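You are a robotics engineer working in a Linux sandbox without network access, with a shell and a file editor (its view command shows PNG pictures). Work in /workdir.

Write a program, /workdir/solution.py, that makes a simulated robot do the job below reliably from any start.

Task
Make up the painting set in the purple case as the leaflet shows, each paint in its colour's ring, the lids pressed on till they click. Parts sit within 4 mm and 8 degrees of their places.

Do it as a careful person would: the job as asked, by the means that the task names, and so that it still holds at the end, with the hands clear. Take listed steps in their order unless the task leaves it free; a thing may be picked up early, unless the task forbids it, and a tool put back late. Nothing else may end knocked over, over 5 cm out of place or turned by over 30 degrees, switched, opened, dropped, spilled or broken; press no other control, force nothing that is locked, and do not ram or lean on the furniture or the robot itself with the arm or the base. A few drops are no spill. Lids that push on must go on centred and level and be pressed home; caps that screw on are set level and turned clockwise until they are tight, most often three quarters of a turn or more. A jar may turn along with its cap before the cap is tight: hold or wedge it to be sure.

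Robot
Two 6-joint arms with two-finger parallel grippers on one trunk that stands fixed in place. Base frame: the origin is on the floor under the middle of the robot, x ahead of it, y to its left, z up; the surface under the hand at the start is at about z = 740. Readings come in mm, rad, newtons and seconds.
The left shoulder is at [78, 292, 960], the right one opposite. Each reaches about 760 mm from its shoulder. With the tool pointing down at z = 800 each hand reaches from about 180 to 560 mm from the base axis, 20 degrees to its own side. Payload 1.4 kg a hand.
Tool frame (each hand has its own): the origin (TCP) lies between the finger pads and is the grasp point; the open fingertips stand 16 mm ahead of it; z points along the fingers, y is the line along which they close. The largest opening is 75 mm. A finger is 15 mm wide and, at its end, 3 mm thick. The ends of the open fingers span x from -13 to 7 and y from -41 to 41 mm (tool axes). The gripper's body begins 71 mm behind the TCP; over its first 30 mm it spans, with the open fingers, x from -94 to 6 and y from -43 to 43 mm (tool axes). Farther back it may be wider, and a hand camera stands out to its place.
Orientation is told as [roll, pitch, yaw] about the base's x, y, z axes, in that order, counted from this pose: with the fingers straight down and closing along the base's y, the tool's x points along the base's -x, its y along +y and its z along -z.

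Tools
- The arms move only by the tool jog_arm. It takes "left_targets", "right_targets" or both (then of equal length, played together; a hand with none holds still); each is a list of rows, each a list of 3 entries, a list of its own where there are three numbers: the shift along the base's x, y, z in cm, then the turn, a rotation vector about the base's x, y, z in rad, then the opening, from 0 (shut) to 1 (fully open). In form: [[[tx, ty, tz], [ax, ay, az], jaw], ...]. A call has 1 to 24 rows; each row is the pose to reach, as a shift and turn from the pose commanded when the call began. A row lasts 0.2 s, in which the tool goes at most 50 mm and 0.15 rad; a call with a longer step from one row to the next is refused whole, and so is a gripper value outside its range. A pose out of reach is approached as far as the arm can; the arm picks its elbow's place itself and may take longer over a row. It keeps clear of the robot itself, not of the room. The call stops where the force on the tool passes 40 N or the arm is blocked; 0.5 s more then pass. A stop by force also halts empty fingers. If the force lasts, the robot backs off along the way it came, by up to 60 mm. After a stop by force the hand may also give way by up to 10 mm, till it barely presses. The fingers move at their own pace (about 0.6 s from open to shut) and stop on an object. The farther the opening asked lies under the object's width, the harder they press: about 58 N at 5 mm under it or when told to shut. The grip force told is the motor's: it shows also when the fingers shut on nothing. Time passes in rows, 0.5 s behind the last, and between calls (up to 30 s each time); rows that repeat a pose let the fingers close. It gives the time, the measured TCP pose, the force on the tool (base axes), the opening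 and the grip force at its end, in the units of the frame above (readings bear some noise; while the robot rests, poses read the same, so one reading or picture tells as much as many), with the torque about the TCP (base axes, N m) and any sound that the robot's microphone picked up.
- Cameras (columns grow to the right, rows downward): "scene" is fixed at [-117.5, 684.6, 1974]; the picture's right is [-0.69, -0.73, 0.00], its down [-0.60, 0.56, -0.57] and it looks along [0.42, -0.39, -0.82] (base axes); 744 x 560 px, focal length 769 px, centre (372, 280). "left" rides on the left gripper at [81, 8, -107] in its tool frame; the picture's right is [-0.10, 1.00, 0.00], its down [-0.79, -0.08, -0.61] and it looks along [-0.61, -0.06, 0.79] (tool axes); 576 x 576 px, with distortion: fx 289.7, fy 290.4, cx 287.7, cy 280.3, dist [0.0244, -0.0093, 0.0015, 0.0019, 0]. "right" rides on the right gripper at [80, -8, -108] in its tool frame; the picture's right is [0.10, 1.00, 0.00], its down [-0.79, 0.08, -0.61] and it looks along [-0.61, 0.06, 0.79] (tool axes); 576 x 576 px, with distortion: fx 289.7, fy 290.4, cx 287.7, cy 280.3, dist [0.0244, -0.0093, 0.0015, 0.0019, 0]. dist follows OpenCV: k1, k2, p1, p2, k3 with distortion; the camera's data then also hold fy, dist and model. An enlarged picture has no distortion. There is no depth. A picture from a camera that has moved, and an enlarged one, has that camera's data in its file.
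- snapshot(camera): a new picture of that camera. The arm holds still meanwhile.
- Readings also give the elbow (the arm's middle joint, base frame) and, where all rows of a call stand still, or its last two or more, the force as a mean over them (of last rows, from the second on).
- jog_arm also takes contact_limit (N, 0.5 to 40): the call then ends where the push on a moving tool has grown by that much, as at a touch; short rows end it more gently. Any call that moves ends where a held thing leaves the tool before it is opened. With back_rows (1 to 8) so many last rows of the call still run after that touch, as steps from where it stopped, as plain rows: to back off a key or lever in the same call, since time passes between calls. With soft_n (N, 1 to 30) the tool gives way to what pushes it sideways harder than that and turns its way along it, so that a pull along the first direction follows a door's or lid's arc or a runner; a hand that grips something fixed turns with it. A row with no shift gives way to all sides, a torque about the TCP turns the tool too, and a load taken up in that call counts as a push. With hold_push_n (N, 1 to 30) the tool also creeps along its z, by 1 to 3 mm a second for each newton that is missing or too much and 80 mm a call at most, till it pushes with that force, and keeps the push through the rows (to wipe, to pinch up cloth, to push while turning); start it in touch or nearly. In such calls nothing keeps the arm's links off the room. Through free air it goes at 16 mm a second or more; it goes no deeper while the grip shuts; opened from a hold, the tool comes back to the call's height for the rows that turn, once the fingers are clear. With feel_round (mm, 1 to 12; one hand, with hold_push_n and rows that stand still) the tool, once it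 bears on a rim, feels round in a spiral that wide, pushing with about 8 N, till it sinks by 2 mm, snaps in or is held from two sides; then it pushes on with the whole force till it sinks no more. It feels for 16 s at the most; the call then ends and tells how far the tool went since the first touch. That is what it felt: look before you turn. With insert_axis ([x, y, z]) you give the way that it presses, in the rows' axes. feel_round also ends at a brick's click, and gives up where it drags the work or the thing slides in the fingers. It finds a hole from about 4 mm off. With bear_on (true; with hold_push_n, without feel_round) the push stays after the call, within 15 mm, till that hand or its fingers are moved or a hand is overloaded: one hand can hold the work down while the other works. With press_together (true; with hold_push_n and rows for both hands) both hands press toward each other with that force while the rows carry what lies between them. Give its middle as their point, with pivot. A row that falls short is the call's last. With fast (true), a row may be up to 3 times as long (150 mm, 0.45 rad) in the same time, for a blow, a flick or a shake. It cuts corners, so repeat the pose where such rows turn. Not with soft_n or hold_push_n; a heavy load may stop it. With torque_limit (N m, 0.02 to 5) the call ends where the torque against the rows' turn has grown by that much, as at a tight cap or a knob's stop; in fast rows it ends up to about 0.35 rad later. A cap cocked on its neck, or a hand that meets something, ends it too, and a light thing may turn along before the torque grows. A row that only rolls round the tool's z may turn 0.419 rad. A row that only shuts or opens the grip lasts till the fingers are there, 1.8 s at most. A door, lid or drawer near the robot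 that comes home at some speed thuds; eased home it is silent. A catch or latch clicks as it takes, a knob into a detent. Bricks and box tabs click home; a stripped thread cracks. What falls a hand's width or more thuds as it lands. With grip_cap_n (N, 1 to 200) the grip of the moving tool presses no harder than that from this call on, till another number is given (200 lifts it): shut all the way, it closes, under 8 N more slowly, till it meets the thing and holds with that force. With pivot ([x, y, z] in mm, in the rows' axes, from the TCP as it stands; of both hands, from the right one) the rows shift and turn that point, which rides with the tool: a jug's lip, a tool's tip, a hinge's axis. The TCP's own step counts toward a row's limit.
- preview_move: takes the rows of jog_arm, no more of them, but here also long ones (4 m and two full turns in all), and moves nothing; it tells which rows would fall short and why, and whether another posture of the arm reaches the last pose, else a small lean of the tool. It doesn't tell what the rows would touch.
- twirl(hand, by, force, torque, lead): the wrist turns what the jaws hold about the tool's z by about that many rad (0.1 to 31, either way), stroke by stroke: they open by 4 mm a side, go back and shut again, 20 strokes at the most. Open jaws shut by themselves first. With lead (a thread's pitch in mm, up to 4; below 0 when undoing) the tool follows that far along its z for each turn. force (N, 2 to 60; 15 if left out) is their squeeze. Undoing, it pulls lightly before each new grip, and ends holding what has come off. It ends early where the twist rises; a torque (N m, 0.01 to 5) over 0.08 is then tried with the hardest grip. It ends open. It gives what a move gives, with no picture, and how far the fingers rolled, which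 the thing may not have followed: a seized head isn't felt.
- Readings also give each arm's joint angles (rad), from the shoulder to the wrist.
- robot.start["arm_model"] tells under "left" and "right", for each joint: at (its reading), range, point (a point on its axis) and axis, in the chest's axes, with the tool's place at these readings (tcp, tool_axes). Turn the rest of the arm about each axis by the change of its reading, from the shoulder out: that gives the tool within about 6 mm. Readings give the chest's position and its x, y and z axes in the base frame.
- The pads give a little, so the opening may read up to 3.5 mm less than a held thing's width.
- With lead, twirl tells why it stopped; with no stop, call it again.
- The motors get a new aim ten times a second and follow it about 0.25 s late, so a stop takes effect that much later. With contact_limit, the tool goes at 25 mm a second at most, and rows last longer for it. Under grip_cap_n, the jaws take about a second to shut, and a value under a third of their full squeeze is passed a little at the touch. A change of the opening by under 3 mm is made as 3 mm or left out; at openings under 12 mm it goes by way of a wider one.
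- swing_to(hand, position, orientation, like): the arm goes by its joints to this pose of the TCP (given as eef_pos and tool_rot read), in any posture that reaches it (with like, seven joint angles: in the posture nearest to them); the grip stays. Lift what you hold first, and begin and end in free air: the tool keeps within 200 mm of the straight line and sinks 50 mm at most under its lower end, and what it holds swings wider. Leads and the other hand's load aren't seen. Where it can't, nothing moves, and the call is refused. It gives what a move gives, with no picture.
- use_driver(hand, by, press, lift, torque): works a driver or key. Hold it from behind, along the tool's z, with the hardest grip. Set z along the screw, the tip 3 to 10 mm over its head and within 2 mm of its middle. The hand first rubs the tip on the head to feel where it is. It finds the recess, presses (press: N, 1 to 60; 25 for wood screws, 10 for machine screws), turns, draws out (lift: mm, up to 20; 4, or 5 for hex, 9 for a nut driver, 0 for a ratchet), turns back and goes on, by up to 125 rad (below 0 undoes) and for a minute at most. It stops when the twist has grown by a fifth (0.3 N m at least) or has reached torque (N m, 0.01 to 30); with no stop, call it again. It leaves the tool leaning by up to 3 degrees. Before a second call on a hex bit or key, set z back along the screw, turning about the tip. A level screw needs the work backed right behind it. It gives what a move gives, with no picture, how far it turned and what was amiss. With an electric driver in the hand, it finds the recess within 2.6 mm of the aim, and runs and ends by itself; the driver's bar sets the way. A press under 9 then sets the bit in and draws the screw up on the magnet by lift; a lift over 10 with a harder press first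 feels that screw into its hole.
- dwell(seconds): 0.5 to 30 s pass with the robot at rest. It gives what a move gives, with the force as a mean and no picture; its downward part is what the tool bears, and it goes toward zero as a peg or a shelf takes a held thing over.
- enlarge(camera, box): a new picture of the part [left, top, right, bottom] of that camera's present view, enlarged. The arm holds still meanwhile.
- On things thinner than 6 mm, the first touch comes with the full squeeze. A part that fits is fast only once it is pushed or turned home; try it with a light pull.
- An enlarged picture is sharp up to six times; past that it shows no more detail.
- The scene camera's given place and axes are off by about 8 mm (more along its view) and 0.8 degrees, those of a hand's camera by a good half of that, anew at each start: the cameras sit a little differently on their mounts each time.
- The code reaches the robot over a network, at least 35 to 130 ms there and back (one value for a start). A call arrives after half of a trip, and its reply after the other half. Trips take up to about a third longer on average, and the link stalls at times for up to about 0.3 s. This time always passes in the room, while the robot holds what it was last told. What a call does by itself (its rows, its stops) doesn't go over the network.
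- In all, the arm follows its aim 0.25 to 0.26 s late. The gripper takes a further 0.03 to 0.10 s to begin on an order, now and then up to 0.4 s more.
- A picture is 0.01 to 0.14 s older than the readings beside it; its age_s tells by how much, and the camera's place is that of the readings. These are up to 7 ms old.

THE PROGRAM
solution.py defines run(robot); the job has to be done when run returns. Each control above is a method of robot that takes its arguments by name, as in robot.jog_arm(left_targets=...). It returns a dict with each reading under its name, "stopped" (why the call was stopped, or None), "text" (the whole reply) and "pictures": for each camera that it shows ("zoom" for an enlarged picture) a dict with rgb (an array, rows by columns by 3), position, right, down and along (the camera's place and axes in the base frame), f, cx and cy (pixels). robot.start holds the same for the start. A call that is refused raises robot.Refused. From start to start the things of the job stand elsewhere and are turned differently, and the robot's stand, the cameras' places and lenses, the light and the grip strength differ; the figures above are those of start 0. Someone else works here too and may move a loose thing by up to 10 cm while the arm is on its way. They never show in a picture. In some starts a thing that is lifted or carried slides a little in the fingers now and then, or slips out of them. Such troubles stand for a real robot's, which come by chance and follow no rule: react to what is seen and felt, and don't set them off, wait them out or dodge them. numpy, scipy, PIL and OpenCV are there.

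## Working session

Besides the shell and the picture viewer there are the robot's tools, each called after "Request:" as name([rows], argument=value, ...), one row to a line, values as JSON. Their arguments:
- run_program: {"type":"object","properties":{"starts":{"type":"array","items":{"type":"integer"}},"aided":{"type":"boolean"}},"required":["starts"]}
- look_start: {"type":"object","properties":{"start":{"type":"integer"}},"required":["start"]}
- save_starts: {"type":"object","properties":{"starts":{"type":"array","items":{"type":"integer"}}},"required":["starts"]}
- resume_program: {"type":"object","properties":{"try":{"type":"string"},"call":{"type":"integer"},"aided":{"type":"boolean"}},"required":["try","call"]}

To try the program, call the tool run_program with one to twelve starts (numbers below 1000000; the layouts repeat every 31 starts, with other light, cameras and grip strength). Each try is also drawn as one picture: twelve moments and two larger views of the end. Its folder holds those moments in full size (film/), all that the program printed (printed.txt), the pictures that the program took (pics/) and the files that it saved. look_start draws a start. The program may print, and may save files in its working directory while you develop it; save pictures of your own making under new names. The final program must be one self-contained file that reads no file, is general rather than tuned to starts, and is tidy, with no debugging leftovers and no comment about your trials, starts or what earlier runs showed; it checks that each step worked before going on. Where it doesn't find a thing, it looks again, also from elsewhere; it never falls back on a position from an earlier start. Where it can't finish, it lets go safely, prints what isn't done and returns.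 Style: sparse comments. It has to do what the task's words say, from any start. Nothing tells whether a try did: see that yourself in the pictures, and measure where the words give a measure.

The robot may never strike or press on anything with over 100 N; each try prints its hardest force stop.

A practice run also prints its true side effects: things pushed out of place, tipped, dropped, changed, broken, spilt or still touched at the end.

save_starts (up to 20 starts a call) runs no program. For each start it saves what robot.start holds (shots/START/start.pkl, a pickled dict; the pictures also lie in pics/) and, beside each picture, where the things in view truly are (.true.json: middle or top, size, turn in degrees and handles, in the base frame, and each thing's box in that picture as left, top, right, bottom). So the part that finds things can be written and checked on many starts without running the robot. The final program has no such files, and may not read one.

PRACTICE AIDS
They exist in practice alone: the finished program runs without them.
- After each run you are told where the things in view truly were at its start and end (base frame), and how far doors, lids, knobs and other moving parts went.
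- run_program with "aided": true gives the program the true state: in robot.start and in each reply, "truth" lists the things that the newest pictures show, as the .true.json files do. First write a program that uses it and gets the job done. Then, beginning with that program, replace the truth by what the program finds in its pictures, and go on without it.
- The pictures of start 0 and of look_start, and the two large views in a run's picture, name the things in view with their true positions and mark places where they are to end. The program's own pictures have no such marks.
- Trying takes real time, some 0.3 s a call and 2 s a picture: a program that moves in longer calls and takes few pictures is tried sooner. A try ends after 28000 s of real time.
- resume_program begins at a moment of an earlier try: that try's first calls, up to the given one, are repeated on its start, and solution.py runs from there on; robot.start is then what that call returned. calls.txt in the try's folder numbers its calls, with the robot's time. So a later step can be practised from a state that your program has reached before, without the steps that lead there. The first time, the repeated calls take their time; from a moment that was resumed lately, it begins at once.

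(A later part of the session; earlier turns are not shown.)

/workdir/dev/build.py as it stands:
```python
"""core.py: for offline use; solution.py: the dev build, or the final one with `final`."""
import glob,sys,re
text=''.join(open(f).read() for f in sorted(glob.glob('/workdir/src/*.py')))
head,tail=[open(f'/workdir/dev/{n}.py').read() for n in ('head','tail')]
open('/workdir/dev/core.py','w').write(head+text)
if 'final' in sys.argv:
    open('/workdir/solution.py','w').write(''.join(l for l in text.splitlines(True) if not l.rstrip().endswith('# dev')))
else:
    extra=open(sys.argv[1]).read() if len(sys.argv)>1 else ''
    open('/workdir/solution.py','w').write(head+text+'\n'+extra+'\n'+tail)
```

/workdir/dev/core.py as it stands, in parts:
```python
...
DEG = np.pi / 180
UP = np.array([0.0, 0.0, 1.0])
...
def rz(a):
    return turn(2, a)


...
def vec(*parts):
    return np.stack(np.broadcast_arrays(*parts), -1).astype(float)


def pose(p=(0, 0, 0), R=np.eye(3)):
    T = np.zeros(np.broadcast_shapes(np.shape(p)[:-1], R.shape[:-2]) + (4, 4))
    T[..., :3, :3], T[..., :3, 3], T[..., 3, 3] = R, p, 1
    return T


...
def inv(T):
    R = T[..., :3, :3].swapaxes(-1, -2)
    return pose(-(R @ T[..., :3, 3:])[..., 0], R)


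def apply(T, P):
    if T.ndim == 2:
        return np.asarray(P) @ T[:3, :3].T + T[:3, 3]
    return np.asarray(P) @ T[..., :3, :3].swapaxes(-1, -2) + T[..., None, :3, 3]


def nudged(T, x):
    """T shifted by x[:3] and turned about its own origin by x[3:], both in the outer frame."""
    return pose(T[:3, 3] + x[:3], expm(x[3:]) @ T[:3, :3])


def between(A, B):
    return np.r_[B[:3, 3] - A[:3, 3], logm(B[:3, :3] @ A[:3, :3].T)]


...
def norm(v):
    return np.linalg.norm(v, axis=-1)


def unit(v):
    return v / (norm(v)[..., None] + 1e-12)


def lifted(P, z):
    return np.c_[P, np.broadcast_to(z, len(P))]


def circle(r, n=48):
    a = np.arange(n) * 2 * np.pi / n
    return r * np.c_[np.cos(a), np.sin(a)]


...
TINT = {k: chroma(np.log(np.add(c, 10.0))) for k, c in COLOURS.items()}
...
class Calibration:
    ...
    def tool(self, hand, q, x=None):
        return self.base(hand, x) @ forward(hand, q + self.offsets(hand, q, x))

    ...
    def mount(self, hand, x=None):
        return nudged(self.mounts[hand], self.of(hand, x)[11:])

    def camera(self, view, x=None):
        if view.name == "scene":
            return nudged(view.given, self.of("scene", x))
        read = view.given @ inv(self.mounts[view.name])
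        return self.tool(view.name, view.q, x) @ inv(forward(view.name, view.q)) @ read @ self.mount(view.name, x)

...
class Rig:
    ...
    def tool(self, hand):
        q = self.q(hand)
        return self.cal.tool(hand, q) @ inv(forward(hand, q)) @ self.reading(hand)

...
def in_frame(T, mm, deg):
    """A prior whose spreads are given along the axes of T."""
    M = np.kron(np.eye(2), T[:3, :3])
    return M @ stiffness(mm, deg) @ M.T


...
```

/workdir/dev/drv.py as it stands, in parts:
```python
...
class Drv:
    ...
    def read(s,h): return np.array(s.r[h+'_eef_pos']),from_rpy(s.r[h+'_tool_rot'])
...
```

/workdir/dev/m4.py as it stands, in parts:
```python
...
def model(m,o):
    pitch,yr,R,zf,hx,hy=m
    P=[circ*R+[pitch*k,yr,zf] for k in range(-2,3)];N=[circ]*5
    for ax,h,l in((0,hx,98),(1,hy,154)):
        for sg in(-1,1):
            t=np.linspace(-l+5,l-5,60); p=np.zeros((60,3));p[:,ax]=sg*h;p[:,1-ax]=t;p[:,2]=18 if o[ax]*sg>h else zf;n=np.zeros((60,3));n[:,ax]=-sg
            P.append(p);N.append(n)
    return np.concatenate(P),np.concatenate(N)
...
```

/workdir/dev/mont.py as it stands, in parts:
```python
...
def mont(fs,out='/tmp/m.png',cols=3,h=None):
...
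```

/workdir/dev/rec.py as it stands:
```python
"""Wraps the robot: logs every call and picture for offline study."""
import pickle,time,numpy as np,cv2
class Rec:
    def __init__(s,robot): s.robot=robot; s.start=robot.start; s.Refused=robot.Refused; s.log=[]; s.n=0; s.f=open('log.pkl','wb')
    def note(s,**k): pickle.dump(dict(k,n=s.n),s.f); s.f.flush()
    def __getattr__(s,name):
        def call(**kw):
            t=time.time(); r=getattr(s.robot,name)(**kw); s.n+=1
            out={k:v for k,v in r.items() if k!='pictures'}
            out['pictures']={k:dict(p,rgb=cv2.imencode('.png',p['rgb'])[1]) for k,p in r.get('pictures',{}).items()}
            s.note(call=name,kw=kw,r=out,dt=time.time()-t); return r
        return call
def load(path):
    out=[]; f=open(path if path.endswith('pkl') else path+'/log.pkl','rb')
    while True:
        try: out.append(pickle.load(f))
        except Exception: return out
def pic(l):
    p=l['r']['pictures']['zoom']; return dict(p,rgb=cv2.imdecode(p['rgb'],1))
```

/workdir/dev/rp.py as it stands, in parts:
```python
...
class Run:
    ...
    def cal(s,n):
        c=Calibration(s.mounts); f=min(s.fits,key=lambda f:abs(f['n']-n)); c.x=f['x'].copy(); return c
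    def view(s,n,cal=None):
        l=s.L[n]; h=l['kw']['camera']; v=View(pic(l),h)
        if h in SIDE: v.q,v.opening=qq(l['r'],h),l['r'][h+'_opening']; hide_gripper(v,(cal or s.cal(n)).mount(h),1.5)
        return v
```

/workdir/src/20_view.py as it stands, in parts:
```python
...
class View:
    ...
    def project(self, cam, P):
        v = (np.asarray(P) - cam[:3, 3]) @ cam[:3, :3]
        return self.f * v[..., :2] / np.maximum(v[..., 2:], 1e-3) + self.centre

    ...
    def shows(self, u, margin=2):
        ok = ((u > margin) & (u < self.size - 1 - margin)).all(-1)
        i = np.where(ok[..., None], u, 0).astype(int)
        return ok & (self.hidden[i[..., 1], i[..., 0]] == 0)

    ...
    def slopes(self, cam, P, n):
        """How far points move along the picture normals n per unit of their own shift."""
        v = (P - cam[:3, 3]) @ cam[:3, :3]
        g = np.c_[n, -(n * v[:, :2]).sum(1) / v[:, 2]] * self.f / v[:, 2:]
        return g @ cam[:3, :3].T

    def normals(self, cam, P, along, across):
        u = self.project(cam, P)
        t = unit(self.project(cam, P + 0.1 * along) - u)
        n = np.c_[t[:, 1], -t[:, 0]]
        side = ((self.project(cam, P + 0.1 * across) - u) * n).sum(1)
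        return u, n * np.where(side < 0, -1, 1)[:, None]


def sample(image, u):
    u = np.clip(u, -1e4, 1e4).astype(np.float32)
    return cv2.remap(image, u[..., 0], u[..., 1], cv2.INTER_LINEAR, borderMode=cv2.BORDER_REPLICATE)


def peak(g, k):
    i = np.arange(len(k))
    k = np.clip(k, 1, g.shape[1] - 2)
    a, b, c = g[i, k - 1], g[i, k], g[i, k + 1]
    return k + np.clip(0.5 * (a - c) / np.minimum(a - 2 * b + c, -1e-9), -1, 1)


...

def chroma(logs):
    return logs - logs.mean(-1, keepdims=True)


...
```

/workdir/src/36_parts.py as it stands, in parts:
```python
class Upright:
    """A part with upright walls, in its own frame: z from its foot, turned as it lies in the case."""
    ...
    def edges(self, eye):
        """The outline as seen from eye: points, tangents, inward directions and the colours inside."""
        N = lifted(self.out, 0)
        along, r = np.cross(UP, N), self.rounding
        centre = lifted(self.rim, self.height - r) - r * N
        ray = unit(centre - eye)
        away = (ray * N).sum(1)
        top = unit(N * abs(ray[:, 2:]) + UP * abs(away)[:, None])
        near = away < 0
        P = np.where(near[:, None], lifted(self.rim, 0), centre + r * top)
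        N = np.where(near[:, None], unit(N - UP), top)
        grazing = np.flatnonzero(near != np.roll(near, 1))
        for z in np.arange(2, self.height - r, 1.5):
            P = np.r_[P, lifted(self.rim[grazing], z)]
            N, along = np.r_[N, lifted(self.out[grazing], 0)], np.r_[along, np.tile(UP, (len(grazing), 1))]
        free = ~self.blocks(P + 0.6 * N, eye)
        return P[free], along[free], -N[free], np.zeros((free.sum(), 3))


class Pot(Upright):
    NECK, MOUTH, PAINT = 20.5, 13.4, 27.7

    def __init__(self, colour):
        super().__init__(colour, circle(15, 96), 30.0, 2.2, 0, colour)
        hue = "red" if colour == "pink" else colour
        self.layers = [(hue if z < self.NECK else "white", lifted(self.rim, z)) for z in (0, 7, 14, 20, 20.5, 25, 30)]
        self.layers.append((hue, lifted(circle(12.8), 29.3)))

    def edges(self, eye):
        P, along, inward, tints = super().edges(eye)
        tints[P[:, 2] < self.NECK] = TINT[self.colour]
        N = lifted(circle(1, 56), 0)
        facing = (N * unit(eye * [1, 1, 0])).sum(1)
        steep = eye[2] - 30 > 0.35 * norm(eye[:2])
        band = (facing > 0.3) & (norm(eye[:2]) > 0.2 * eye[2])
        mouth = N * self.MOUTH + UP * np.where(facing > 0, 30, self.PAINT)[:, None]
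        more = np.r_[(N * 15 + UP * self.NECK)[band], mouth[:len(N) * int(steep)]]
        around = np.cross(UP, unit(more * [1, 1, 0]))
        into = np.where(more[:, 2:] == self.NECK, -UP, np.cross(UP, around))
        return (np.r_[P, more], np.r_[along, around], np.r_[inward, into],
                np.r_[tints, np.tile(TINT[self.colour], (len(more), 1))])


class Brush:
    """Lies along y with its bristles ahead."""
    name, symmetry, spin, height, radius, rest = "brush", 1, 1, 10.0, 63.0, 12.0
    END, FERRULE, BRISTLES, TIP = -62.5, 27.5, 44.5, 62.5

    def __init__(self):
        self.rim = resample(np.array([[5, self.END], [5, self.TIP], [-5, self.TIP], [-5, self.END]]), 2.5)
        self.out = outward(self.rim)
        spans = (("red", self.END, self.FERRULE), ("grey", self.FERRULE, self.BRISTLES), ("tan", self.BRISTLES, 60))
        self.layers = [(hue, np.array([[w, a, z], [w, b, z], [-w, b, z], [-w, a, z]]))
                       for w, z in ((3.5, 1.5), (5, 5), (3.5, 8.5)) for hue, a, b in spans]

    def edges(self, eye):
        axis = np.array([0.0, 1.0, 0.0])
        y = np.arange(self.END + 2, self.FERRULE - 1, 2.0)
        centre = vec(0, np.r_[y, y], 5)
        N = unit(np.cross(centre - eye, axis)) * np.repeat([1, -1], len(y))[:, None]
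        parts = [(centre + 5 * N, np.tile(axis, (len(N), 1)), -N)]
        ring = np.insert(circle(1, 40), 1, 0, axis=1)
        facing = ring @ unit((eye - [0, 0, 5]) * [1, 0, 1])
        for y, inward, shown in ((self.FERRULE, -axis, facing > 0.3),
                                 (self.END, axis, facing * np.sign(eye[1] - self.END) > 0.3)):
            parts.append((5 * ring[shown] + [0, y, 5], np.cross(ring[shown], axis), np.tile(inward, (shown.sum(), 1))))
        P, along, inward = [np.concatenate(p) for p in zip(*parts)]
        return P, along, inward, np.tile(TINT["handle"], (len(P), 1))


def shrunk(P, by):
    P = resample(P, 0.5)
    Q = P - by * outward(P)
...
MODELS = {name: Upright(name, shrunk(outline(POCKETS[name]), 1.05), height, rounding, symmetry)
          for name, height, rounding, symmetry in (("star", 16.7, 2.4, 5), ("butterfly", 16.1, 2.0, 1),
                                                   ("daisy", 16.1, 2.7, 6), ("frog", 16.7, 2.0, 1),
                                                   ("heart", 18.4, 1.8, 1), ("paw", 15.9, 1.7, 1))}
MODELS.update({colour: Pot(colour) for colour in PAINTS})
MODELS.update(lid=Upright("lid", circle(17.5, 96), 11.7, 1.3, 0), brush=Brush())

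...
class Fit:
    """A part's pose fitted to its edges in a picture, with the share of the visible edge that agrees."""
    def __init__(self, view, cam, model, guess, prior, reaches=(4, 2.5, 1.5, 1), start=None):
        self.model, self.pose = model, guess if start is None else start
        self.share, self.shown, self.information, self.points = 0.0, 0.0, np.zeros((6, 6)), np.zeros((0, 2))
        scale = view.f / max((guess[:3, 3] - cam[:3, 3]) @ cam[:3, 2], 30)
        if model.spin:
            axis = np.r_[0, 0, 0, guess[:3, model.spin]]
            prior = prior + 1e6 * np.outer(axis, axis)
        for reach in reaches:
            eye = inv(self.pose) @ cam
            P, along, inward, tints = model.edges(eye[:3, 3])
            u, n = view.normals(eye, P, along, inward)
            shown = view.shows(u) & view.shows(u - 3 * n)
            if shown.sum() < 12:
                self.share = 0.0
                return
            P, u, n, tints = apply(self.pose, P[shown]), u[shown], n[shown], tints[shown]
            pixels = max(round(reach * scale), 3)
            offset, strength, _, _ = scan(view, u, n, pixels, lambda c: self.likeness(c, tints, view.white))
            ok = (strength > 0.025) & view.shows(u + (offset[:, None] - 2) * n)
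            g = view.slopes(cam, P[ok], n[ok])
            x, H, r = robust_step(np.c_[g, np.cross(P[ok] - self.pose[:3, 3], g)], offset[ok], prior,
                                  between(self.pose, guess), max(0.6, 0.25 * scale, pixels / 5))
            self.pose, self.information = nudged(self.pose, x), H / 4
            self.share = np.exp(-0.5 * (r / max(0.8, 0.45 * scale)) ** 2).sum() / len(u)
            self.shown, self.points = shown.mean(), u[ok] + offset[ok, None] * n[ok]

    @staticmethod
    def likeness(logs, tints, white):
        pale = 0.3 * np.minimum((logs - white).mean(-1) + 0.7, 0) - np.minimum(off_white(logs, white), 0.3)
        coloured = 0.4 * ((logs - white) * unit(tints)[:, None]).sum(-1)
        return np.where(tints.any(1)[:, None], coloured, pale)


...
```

View /tmp/m.png

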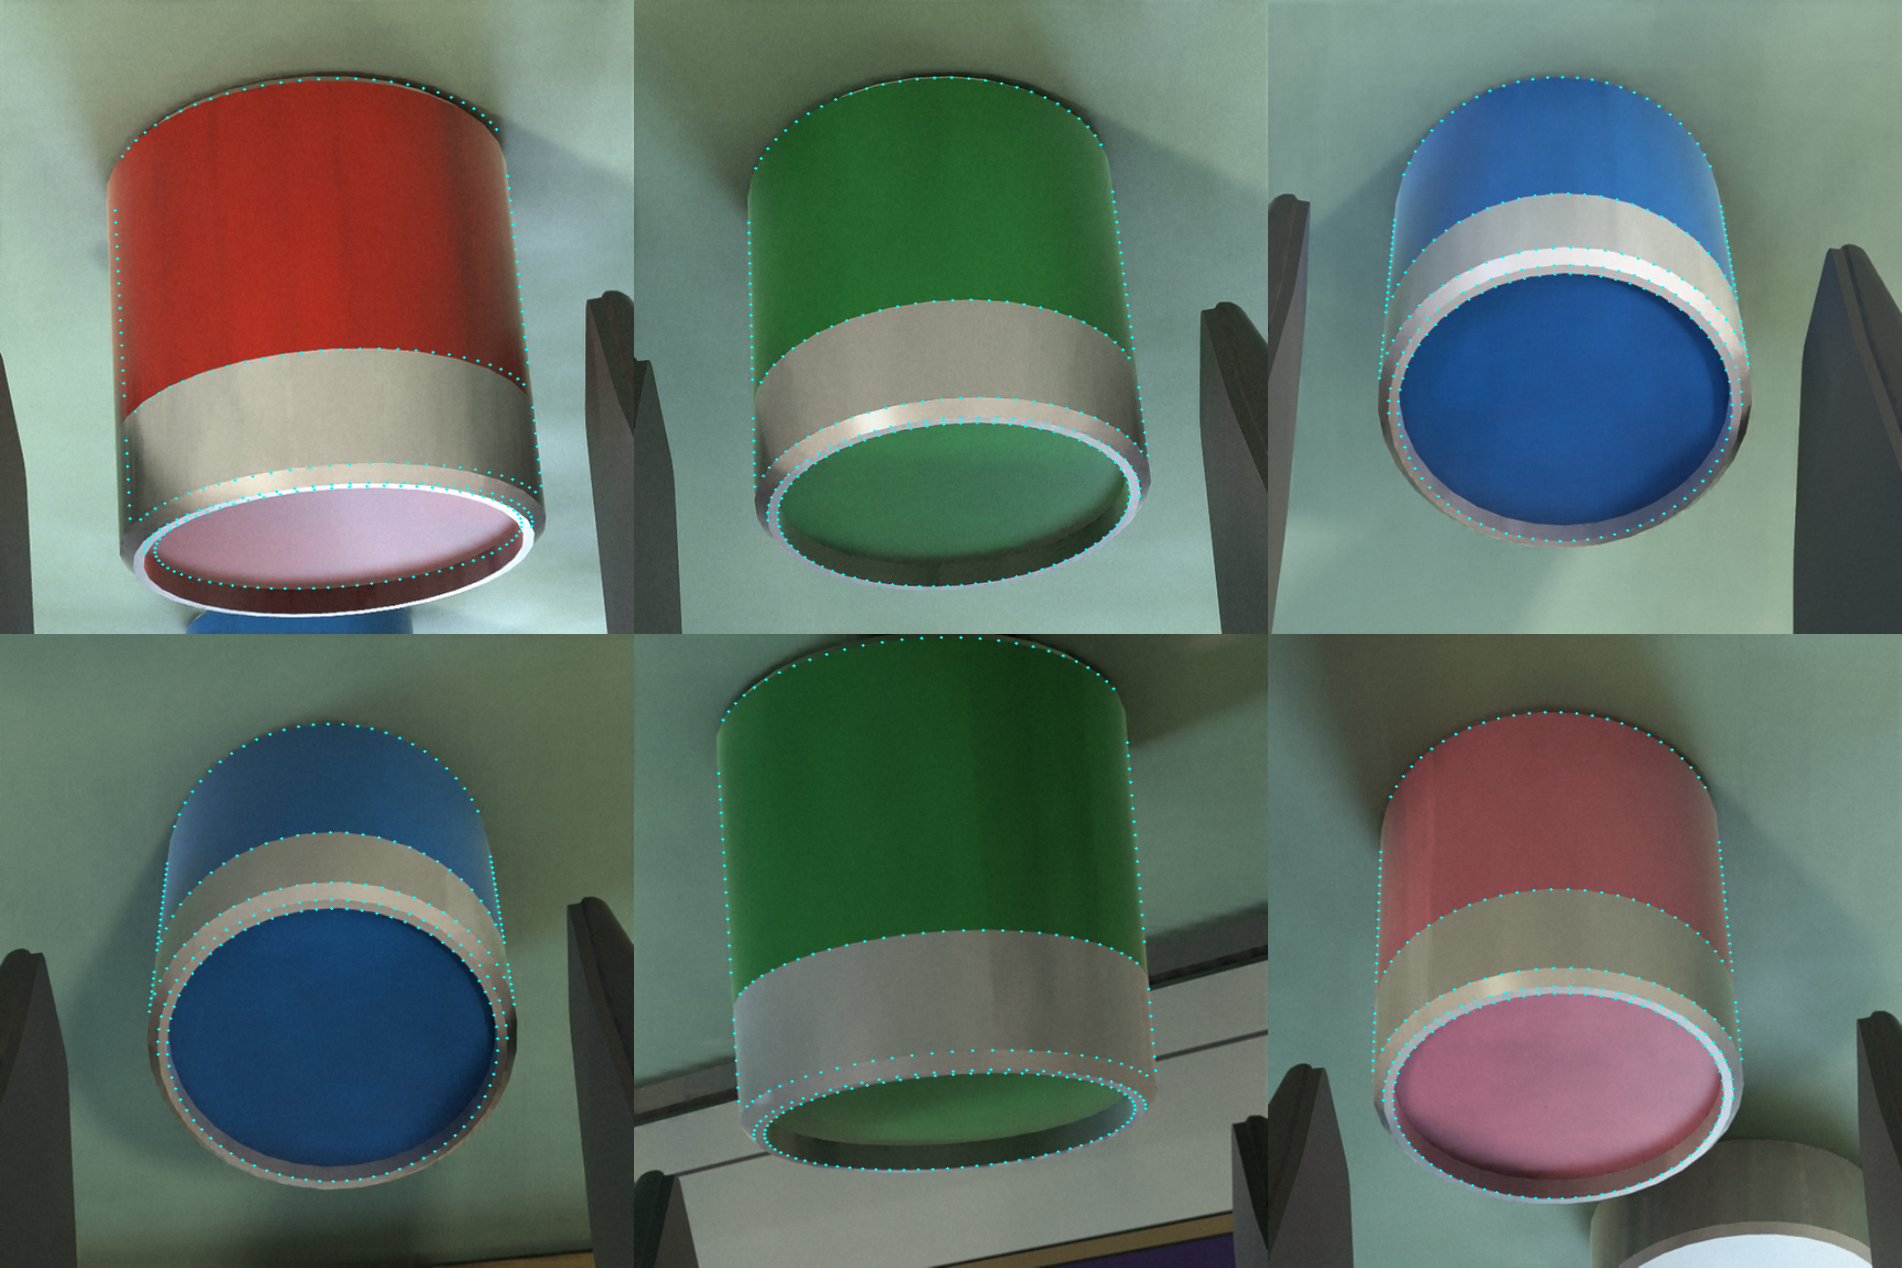

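```bash
cd /workdir && python3 - <<'EOF'
s=open('src/36_parts.py').read()
a=s.index('class Pot(Upright):'); b=s.index('class Brush:')
s=s[:a]+'''class Pot(Upright):
    LABEL, NECK, MOUTH, PAINT = 0.9, 21.0, 13.33, 27.7

    def __init__(self, colour):
        super().__init__(colour, circle(15, 96), 30.0, 1.6, 0, colour)
        hue = "red" if colour == "pink" else colour
        self.layers = [(hue if z < self.NECK else "white", lifted(self.rim, z)) for z in (0, 7, 14, 20, 21, 25, 30)]
        self.layers.append((hue, lifted(circle(12.8), 29.3)))

    def edges(self, eye):
        P, along, inward, tints = super().edges(eye)
        P[:, 2] = np.maximum(P[:, 2], self.LABEL)
        tints[P[:, 2] < self.NECK] = TINT[self.colour]
        N = lifted(circle(1, 56), 0)
        facing = (N * unit(eye * [1, 1, 0])).sum(1)
        band = (facing > 0.3) & (norm(eye[:2]) > 0.2 * eye[2])
        mouth = N * self.MOUTH + UP * np.where(facing > 0, 30, self.PAINT)[:, None]
        steep = eye[2] - 30 > np.where(facing > 0, 0.1, 0.6) * norm(eye[:2])
        more = np.r_[(N * 15 + UP * self.NECK)[band], mouth[steep]]
        around = np.cross(UP, unit(more * [1, 1, 0]))
        into = np.where(more[:, 2:] == self.NECK, -UP, np.cross(UP, around))
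        return (np.r_[P, more], np.r_[along, around], np.r_[inward, into],
                np.r_[tints, np.tile(TINT[self.colour], (len(more), 1))])

    def creases(self, eye):
        return turned_lines(eye, 15, (self.LABEL, self.NECK, 29), ((14.1, 30), (self.MOUTH, 30)))


class Lid(Upright):
    def __init__(self):
        super().__init__("lid", circle(17.5, 96), 11.7, 1.3, 0)


def turned_lines(eye, radius, levels, on_top):
    """The lines on a round part that show from eye, as points and tangents."""
    N = lifted(circle(1, 72), 0)
    near = N[N @ unit(eye * [1, 1, 0]) > 0.35]
    rings = [near * radius + z * UP for z in levels] + [N * r + z * UP for r, z in on_top if eye[2] > z + 8]
    P = np.concatenate(rings)
    turn_off = np.arccos(min(radius / norm(eye[:2]), 1))
    z = np.arange(levels[0] + 1, levels[-1], 1.0)
    sides = np.concatenate([radius * rz(a) @ unit(eye * [1, 1, 0]) + z[:, None] * UP for a in (turn_off, -turn_off)])
    return np.r_[P, sides], np.r_[unit(np.cross(UP, P)), np.tile(UP, (len(sides), 1))]


'''+s[b:]
s=s.replace('''MODELS.update(lid=Upright("lid", circle(17.5, 96), 11.7, 1.3, 0), brush=Brush())''','''MODELS.update(lid=Lid(), brush=Brush())''')
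s=s.replace('''        return P[free], along[free], -N[free], np.zeros((free.sum(), 3))
''','''        return P[free], along[free], -N[free], np.zeros((free.sum(), 3))

    def creases(self, eye):
        return self.edges(eye)[:2]
''')
s=s.replace('''        return P, along, inward, np.tile(TINT["handle"], (len(P), 1))
''','''        return P, along, inward, np.tile(TINT["handle"], (len(P), 1))

    def creases(self, eye):
        return self.edges(eye)[:2]
''')
s=s.replace('''    @staticmethod
    def likeness(''','''    def sharpen(self, view, cam):
        """Moves the pose onto the sharpest lines nearby, trying several distances from the camera."""
        for ranges in ((0, -1.5, 1.5, -3, 3, -5, 5), (0,)):
            eye, middle = inv(self.pose) @ cam, apply(self.pose, UP * self.model.height / 2)
            scale = view.f / ((middle - cam[:3, 3]) @ cam[:3, 2])
            P, along = self.model.creases(eye[:3, 3])
            u, n = view.normals(eye, P, along, along)
            shown = view.shows(u)
            if shown.sum() < 12:
                return self
            P, u, n = apply(self.pose, P[shown]), u[shown], n[shown]
            offsets, weights = ridges(view, u, n, max(1.1 * scale, 3))
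            g = view.slopes(cam, P, n)
            J = np.c_[g, np.cross(P - self.pose[:3, 3], g)]
            pull, tries = between(self.pose, self.guess), []
            for further in ranges:
                x = np.r_[further * unit(middle - cam[:3, 3]), 0, 0, 0]
                for spread in np.maximum(scale * np.array([0.22, 0.15, 0.1, 0.07, 0.07, 0.07]), 0.5):
                    near = weights * np.exp(-0.5 * ((offsets - (J @ x)[:, None]) / spread) ** 2)
                    w = near / (near.sum(1, keepdims=True) + 0.15) / (2 * spread) ** 2
                    x = np.linalg.solve(J.T @ (J * w.sum(1)[:, None]) + self.prior,
                                        J.T @ (w * offsets).sum(1) + self.prior @ pull)
                tries.append((np.log1p(near.sum(1) / 0.15).sum() / 4 - 0.5 * (x - pull) @ self.prior @ (x - pull), x))
            self.pose = nudged(self.pose, max(tries, key=lambda t: t[0])[1])
        return self

    @staticmethod
    def likeness(''')
s=s.replace('''            prior = prior + 1e6 * np.outer(axis, axis)
''','''            prior = prior + 1e6 * np.outer(axis, axis)
        self.guess, self.prior = guess, prior
''')
open('src/36_parts.py','w').write(s)

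s=open('src/20_view.py').read()
s=s.replace('''def chroma(logs):''','''def ridges(view, u, n, reach, most=4):
    """Along each normal, the offsets of the sharpest changes of colour, with weights from 0 to 1."""
    s = np.arange(-reach - 1, reach + 1.1, 0.5)
    line, beside = u[:, None] + s[None, :, None] * n[:, None], 1.3 * n[:, None, ::-1] * [1, -1]
    values = sum(sample(view.smooth, line + k * beside) for k in (-1, 0, 1)) / 3
    sharp = norm(values[:, 2:] - values[:, :-2])
    tops = np.pad((sharp[:, 1:-1] > sharp[:, 2:]) & (sharp[:, 1:-1] >= sharp[:, :-2]), ((0, 0), (1, 1))) * sharp
    order = np.argsort(-tops, 1)[:, :most]
    strength = np.take_along_axis(tops, order, 1)
    offsets = s[0] + 0.5 * (vec(*[peak(sharp, k) for k in order.T]) + 1)
    return offsets, strength ** 2 / (strength ** 2 + 6 ** 2)


def chroma(logs):''')
open('src/20_view.py','w').write(s)
EOF
python3 dev/build.py; cat > dev/p5.py <<'EOF'
from rp import *
ims=[]
for name in ('012_start21','012_start6'):
    R=Run(name); out=[]
    for f in R.fits:
        l=R.L[f['n']]; p=l['r']['pictures']['zoom']; m=MODELS[f['name']]
        if p['f']<500 or f['held'] is None: continue
        v=R.view(f['n']); cam=f['cam']; cal=R.cal(f['n']); tool=cam@inv(cal.mount(v.name))
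        a=Fit(v,cam,m,tool@f['held'],in_frame(tool,[2,1,2],[1,2.5,2]),(2.5,1.5,1,1)); A=a.pose; a.sharpen(v,cam); B=a.pose
        mid=UP*m.height/2; rng=lambda T:norm(apply(T,mid)-cam[:3,3])
        out.append(f"{f['n']} {m.name} old {rng(f['pose']):.1f} {rng(A)-rng(f['pose']):.1f} {rng(B)-rng(f['pose']):.1f} z {A[2,3]:.1f} {B[2,3]:.1f} tilt {np.arccos(A[2,2])/DEG:.1f} {np.arccos(B[2,2])/DEG:.1f} sh {a.share:.2f}")
        im=v.rgb.copy(); e=inv(B)@cam
        for u in v.project(e,m.creases(e[:3,3])[0]): cv2.circle(im,tuple((u*16).round().astype(int)),16,(0,255,255),-1,cv2.LINE_AA,4)
        ims.append(im)
    for a,b in zip(out[::2],out[1::2]): print(a,'|',b)
mont([ims[i] for i in (1,3,7,9,13,15,19,21,24,41,43,45)],cols=4,h=480)
EOF
cd dev; python3 p5.py
```

```text
58 paw old 141.3 -0.2 0.0 z 742.0 741.8 tilt 2.4 2.1 sh 0.82 | 62 paw old 141.6 -0.1 -0.8 z 781.5 782.1 tilt 0.5 0.3 sh 0.86
79 frog old 141.9 -0.0 0.4 z 739.4 739.0 tilt 0.5 0.8 sh 0.92 | 83 frog old 141.8 -0.1 0.5 z 778.1 777.5 tilt 0.4 0.5 sh 0.91
98 daisy old 141.1 0.0 0.1 z 743.0 742.8 tilt 0.9 1.1 sh 0.86 | 102 daisy old 141.1 -0.0 0.1 z 783.2 783.1 tilt 0.8 1.1 sh 0.90
123 star old 142.2 -0.2 0.4 z 740.3 740.0 tilt 0.8 1.2 sh 0.88 | 126 star old 141.9 -0.0 0.2 z 780.4 780.2 tilt 0.3 0.2 sh 0.94
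188 red old 134.1 -1.5 -1.3 z 740.5 740.3 tilt 0.5 0.2 sh 0.89 | 191 red old 133.9 -1.4 -1.1 z 779.6 779.4 tilt 0.4 0.7 sh 0.87
211 green old 139.2 -1.5 -1.3 z 740.3 740.1 tilt 0.4 0.2 sh 0.99 | 214 green old 139.0 -1.4 -1.0 z 783.7 783.4 tilt 1.0 1.2 sh 0.96
252 blue old 155.7 -0.8 -0.6 z 740.5 740.3 tilt 0.1 0.1 sh 0.96 | 255 blue old 155.6 -0.8 -0.6 z 780.8 780.6 tilt 0.4 0.4 sh 0.91
274 lid old 153.6 0.0 -0.9 z 738.7 739.6 tilt 0.4 0.2 sh 0.94 | 277 lid old 152.9 -0.1 -0.3 z 803.7 803.8 tilt 0.2 0.3 sh 0.99
303 lid old 154.8 0.0 -1.1 z 738.8 739.8 tilt 0.3 0.9 sh 0.98 | 306 lid old 153.9 0.0 -0.1 z 807.1 807.2 tilt 0.7 0.7 sh 0.99
334 lid old 154.1 0.0 -0.2 z 742.4 742.6 tilt 0.5 0.6 sh 0.99 | 338 lid old 153.9 0.0 -0.1 z 803.5 803.6 tilt 0.6 0.5 sh 0.95
363 lid old 154.5 0.0 -0.9 z 738.9 739.6 tilt 1.1 0.2 sh 0.96 | 366 lid old 153.8 0.0 -0.2 z 803.7 804.0 tilt 0.8 1.2 sh 0.95
52 daisy old 151.9 0.0 -0.1 z 741.2 741.3 tilt 1.6 1.6 sh 0.87 | 56 daisy old 151.7 0.0 -0.0 z 780.6 780.6 tilt 0.5 0.7 sh 0.82
87 paw old 153.8 -0.1 -0.6 z 741.3 741.7 tilt 2.9 2.5 sh 0.89 | 91 paw old 153.5 -0.1 -0.3 z 783.2 783.3 tilt 1.6 1.9 sh 0.93
173 blue old 151.7 -0.7 -0.5 z 739.2 739.0 tilt 0.3 0.3 sh 0.92 | 176 blue old 151.8 -0.7 -0.5 z 781.8 781.6 tilt 1.0 1.0 sh 0.94
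199 green old 152.4 -2.7 -4.0 z 737.4 737.7 tilt 4.0 4.6 sh 0.91 | 202 green old 152.5 -2.8 -4.2 z 786.7 786.9 tilt 1.3 0.7 sh 0.87
232 pink old 151.7 -1.3 -0.8 z 739.6 739.3 tilt 0.2 0.0 sh 0.86 | 235 pink old 151.8 -1.3 -0.9 z 791.5 791.2 tilt 0.3 0.2 sh 0.79
256 yellow old 146.1 2.6 2.8 z 739.7 739.5 tilt 0.2 0.3 sh 0.91 | 259 yellow old 145.5 -2.6 0.5 z 788.1 786.3 tilt 1.2 0.8 sh 0.82
283 lid old 153.0 -0.1 -0.1 z 739.4 739.4 tilt 0.5 0.1 sh 0.91 | 286 lid old 152.7 0.0 0.0 z 810.1 810.1 tilt 1.6 1.6 sh 0.95
312 lid old 150.3 0.3 0.1 z 739.1 739.4 tilt 0.5 1.1 sh 0.99 | 315 lid old 149.8 0.0 0.1 z 809.1 809.0 tilt 1.7 1.9 sh 0.88
342 lid old 142.9 -0.0 -0.2 z 742.9 743.0 tilt 0.5 0.4 sh 0.99 | 345 lid old 143.0 0.0 -0.0 z 806.3 806.3 tilt 0.7 0.7 sh 1.00
369 lid old 141.2 0.0 0.0 z 744.6 744.6 tilt 0.8 0.7 sh 1.00 | 372 lid old 140.1 -0.0 1.1 z 805.4 804.9 tilt 0.4 0.2 sh 0.79Traceback (most recent call last):
  File "/workdir/dev/p5.py", line 16, in <module>
    mont([ims[i] for i in (1,3,7,9,13,15,19,21,24,41,43,45)],cols=4,h=480)
          ~~~^^^
IndexError: list index out of range
```

View /tmp/m.png

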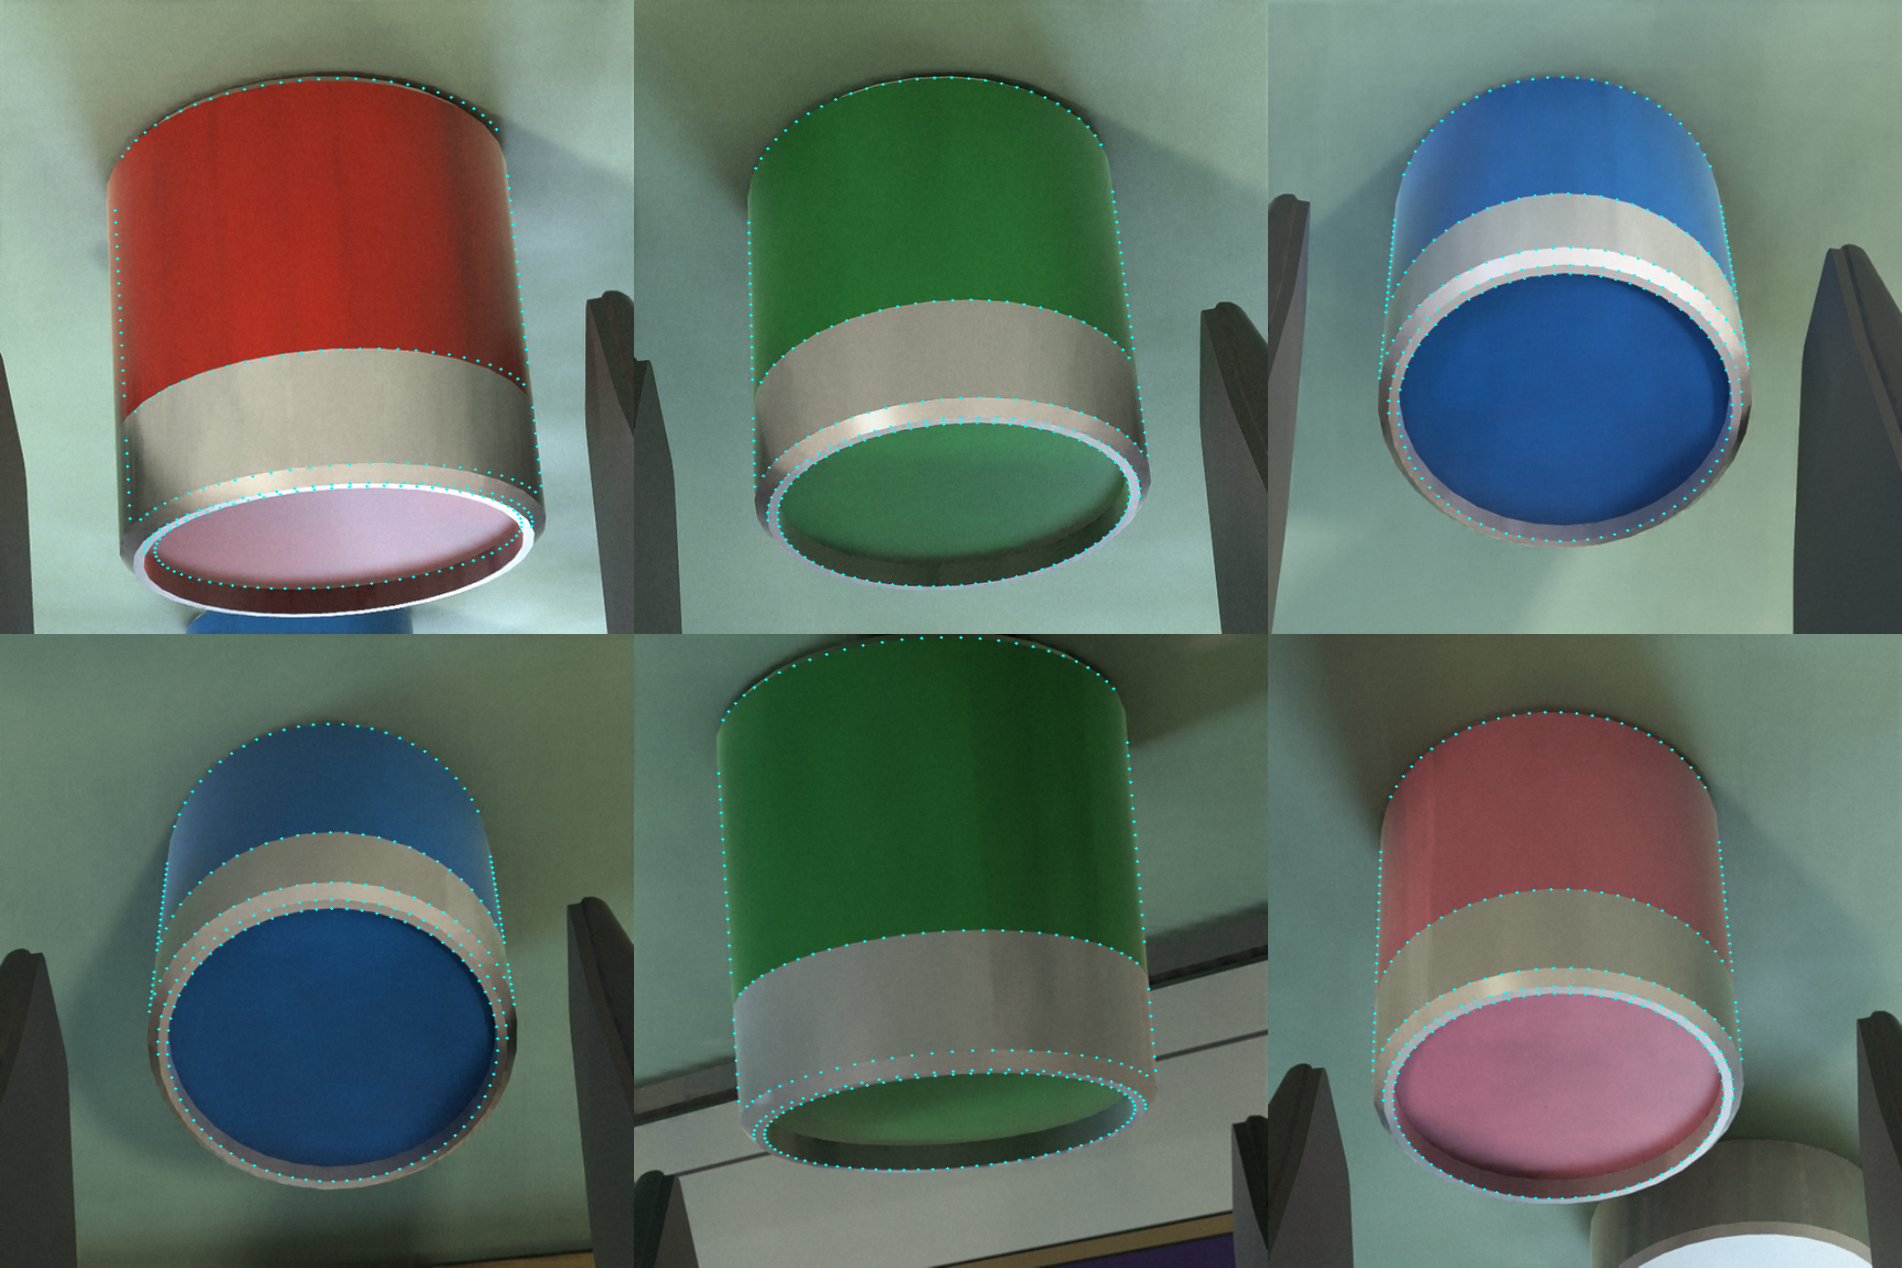

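```bash
cd /workdir && ls && ls src dev && wc -l src/*.py && cat dev/build.py dev/head.py dev/tail.py
```

```text
dev
pics
runs
shots
solution.py
src
start0
dev:
__pycache__
build.py
c1.py
c2.py
c3.py
c4.py
c5.py
c6.py
c7.py
cal.pkl
cam.py
common.py
core.py
drv.py
e1.py
f1.py
fing.pkl
g1.py
head.py
kin.py
l1.py
l2.py
m1.py
m2.py
m3.py
m4.py
m5.py
mkshapes.py
mont.py
p1.py
p2.py
p3.py
p4.py
p5.py
plot.py
pockets.pkl
pp.py
q1.py
rec.py
rp.py
tail.py
tm.py
tr.py

src:
10_base.py
15_shapes.py
20_view.py
30_case.py
35_gripper.py
36_parts.py
40_arm.py
50_rig.py
55_world.py
57_plan.py
60_sight.py
70_job.py
  123 src/10_base.py
   30 src/15_shapes.py
  139 src/20_view.py
  145 src/30_case.py
   75 src/35_gripper.py
  313 src/36_parts.py
  144 src/40_arm.py
  129 src/50_rig.py
  150 src/55_world.py
  186 src/57_plan.py
  108 src/60_sight.py
  254 src/70_job.py
 1796 total
"""core.py: for offline use; solution.py: the dev build, or the final one with `final`."""
import glob,sys,re
text=''.join(open(f).read() for f in sorted(glob.glob('/workdir/src/*.py')))
head,tail=[open(f'/workdir/dev/{n}.py').read() for n in ('head','tail')]
open('/workdir/dev/core.py','w').write(head+text)
if 'final' in sys.argv:
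    open('/workdir/solution.py','w').write(''.join(l for l in text.splitlines(True) if not l.rstrip().endswith('# dev')))
else:
    extra=open(sys.argv[1]).read() if len(sys.argv)>1 else ''
    open('/workdir/solution.py','w').write(head+text+'\n'+extra+'\n'+tail)
import sys as _sys; _sys.path.insert(0,'/workdir/dev')
from rec import Rec as _Rec
import numpy as _np
_np.set_printoptions(suppress=True,precision=1,linewidth=190)
_R=[None]; _IMS=[]
def note(*a):
    r=_R[0]
    print(f"[{r.n if r else 0}]",*[f"{x:.2f}" if isinstance(x,(float,_np.floating)) else x for x in a],flush=True)
def show(v,cam,f,size=75,px=240):
    r=_R[0]
    c=v.project(cam,f.pose[:3,3]+[0,0,8]); s=v.f/((f.pose[:3,3]-cam[:3,3])@cam[:3,2])*size/px*(2 if f.model.name=='brush' else 1)
    g=np.arange(px)-px/2; im=sample(v.rgb,c+s*vec(*np.meshgrid(g,g)))
    eye=inv(f.pose)@cam
    for P,col in((f.points,(255,0,0)),(v.project(eye,f.model.edges(eye[:3,3])[0]),(0,0,255))):
        for u in P: cv2.circle(im,tuple(((((u-c)/s+px/2)*16).clip(-9999,99999)).round().astype(int)),12,col,-1,cv2.LINE_AA,4)
    cv2.putText(im,f'{r.n if r else 0} {f.model.name} {f.share:.2f} {f.shown:.2f}',(3,12),0,.45,(255,255,0))
    if r: cv2.imwrite(f'fit_{r.n:04d}.jpg',im[...,::-1]); r.note(tag='fit',name=f.model.name,pose=f.pose,cam=cam,share=f.share,case=r.job.cal.case(),x=r.job.cal.x,held=r.job.held)
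    else: _IMS.append(im)
def run(robot):
    robot=_R[0]=_Rec(robot); robot.job=Job(robot)
    try: robot.job.run()
    finally: note('clock',robot.job.rig.state['clock'])
```

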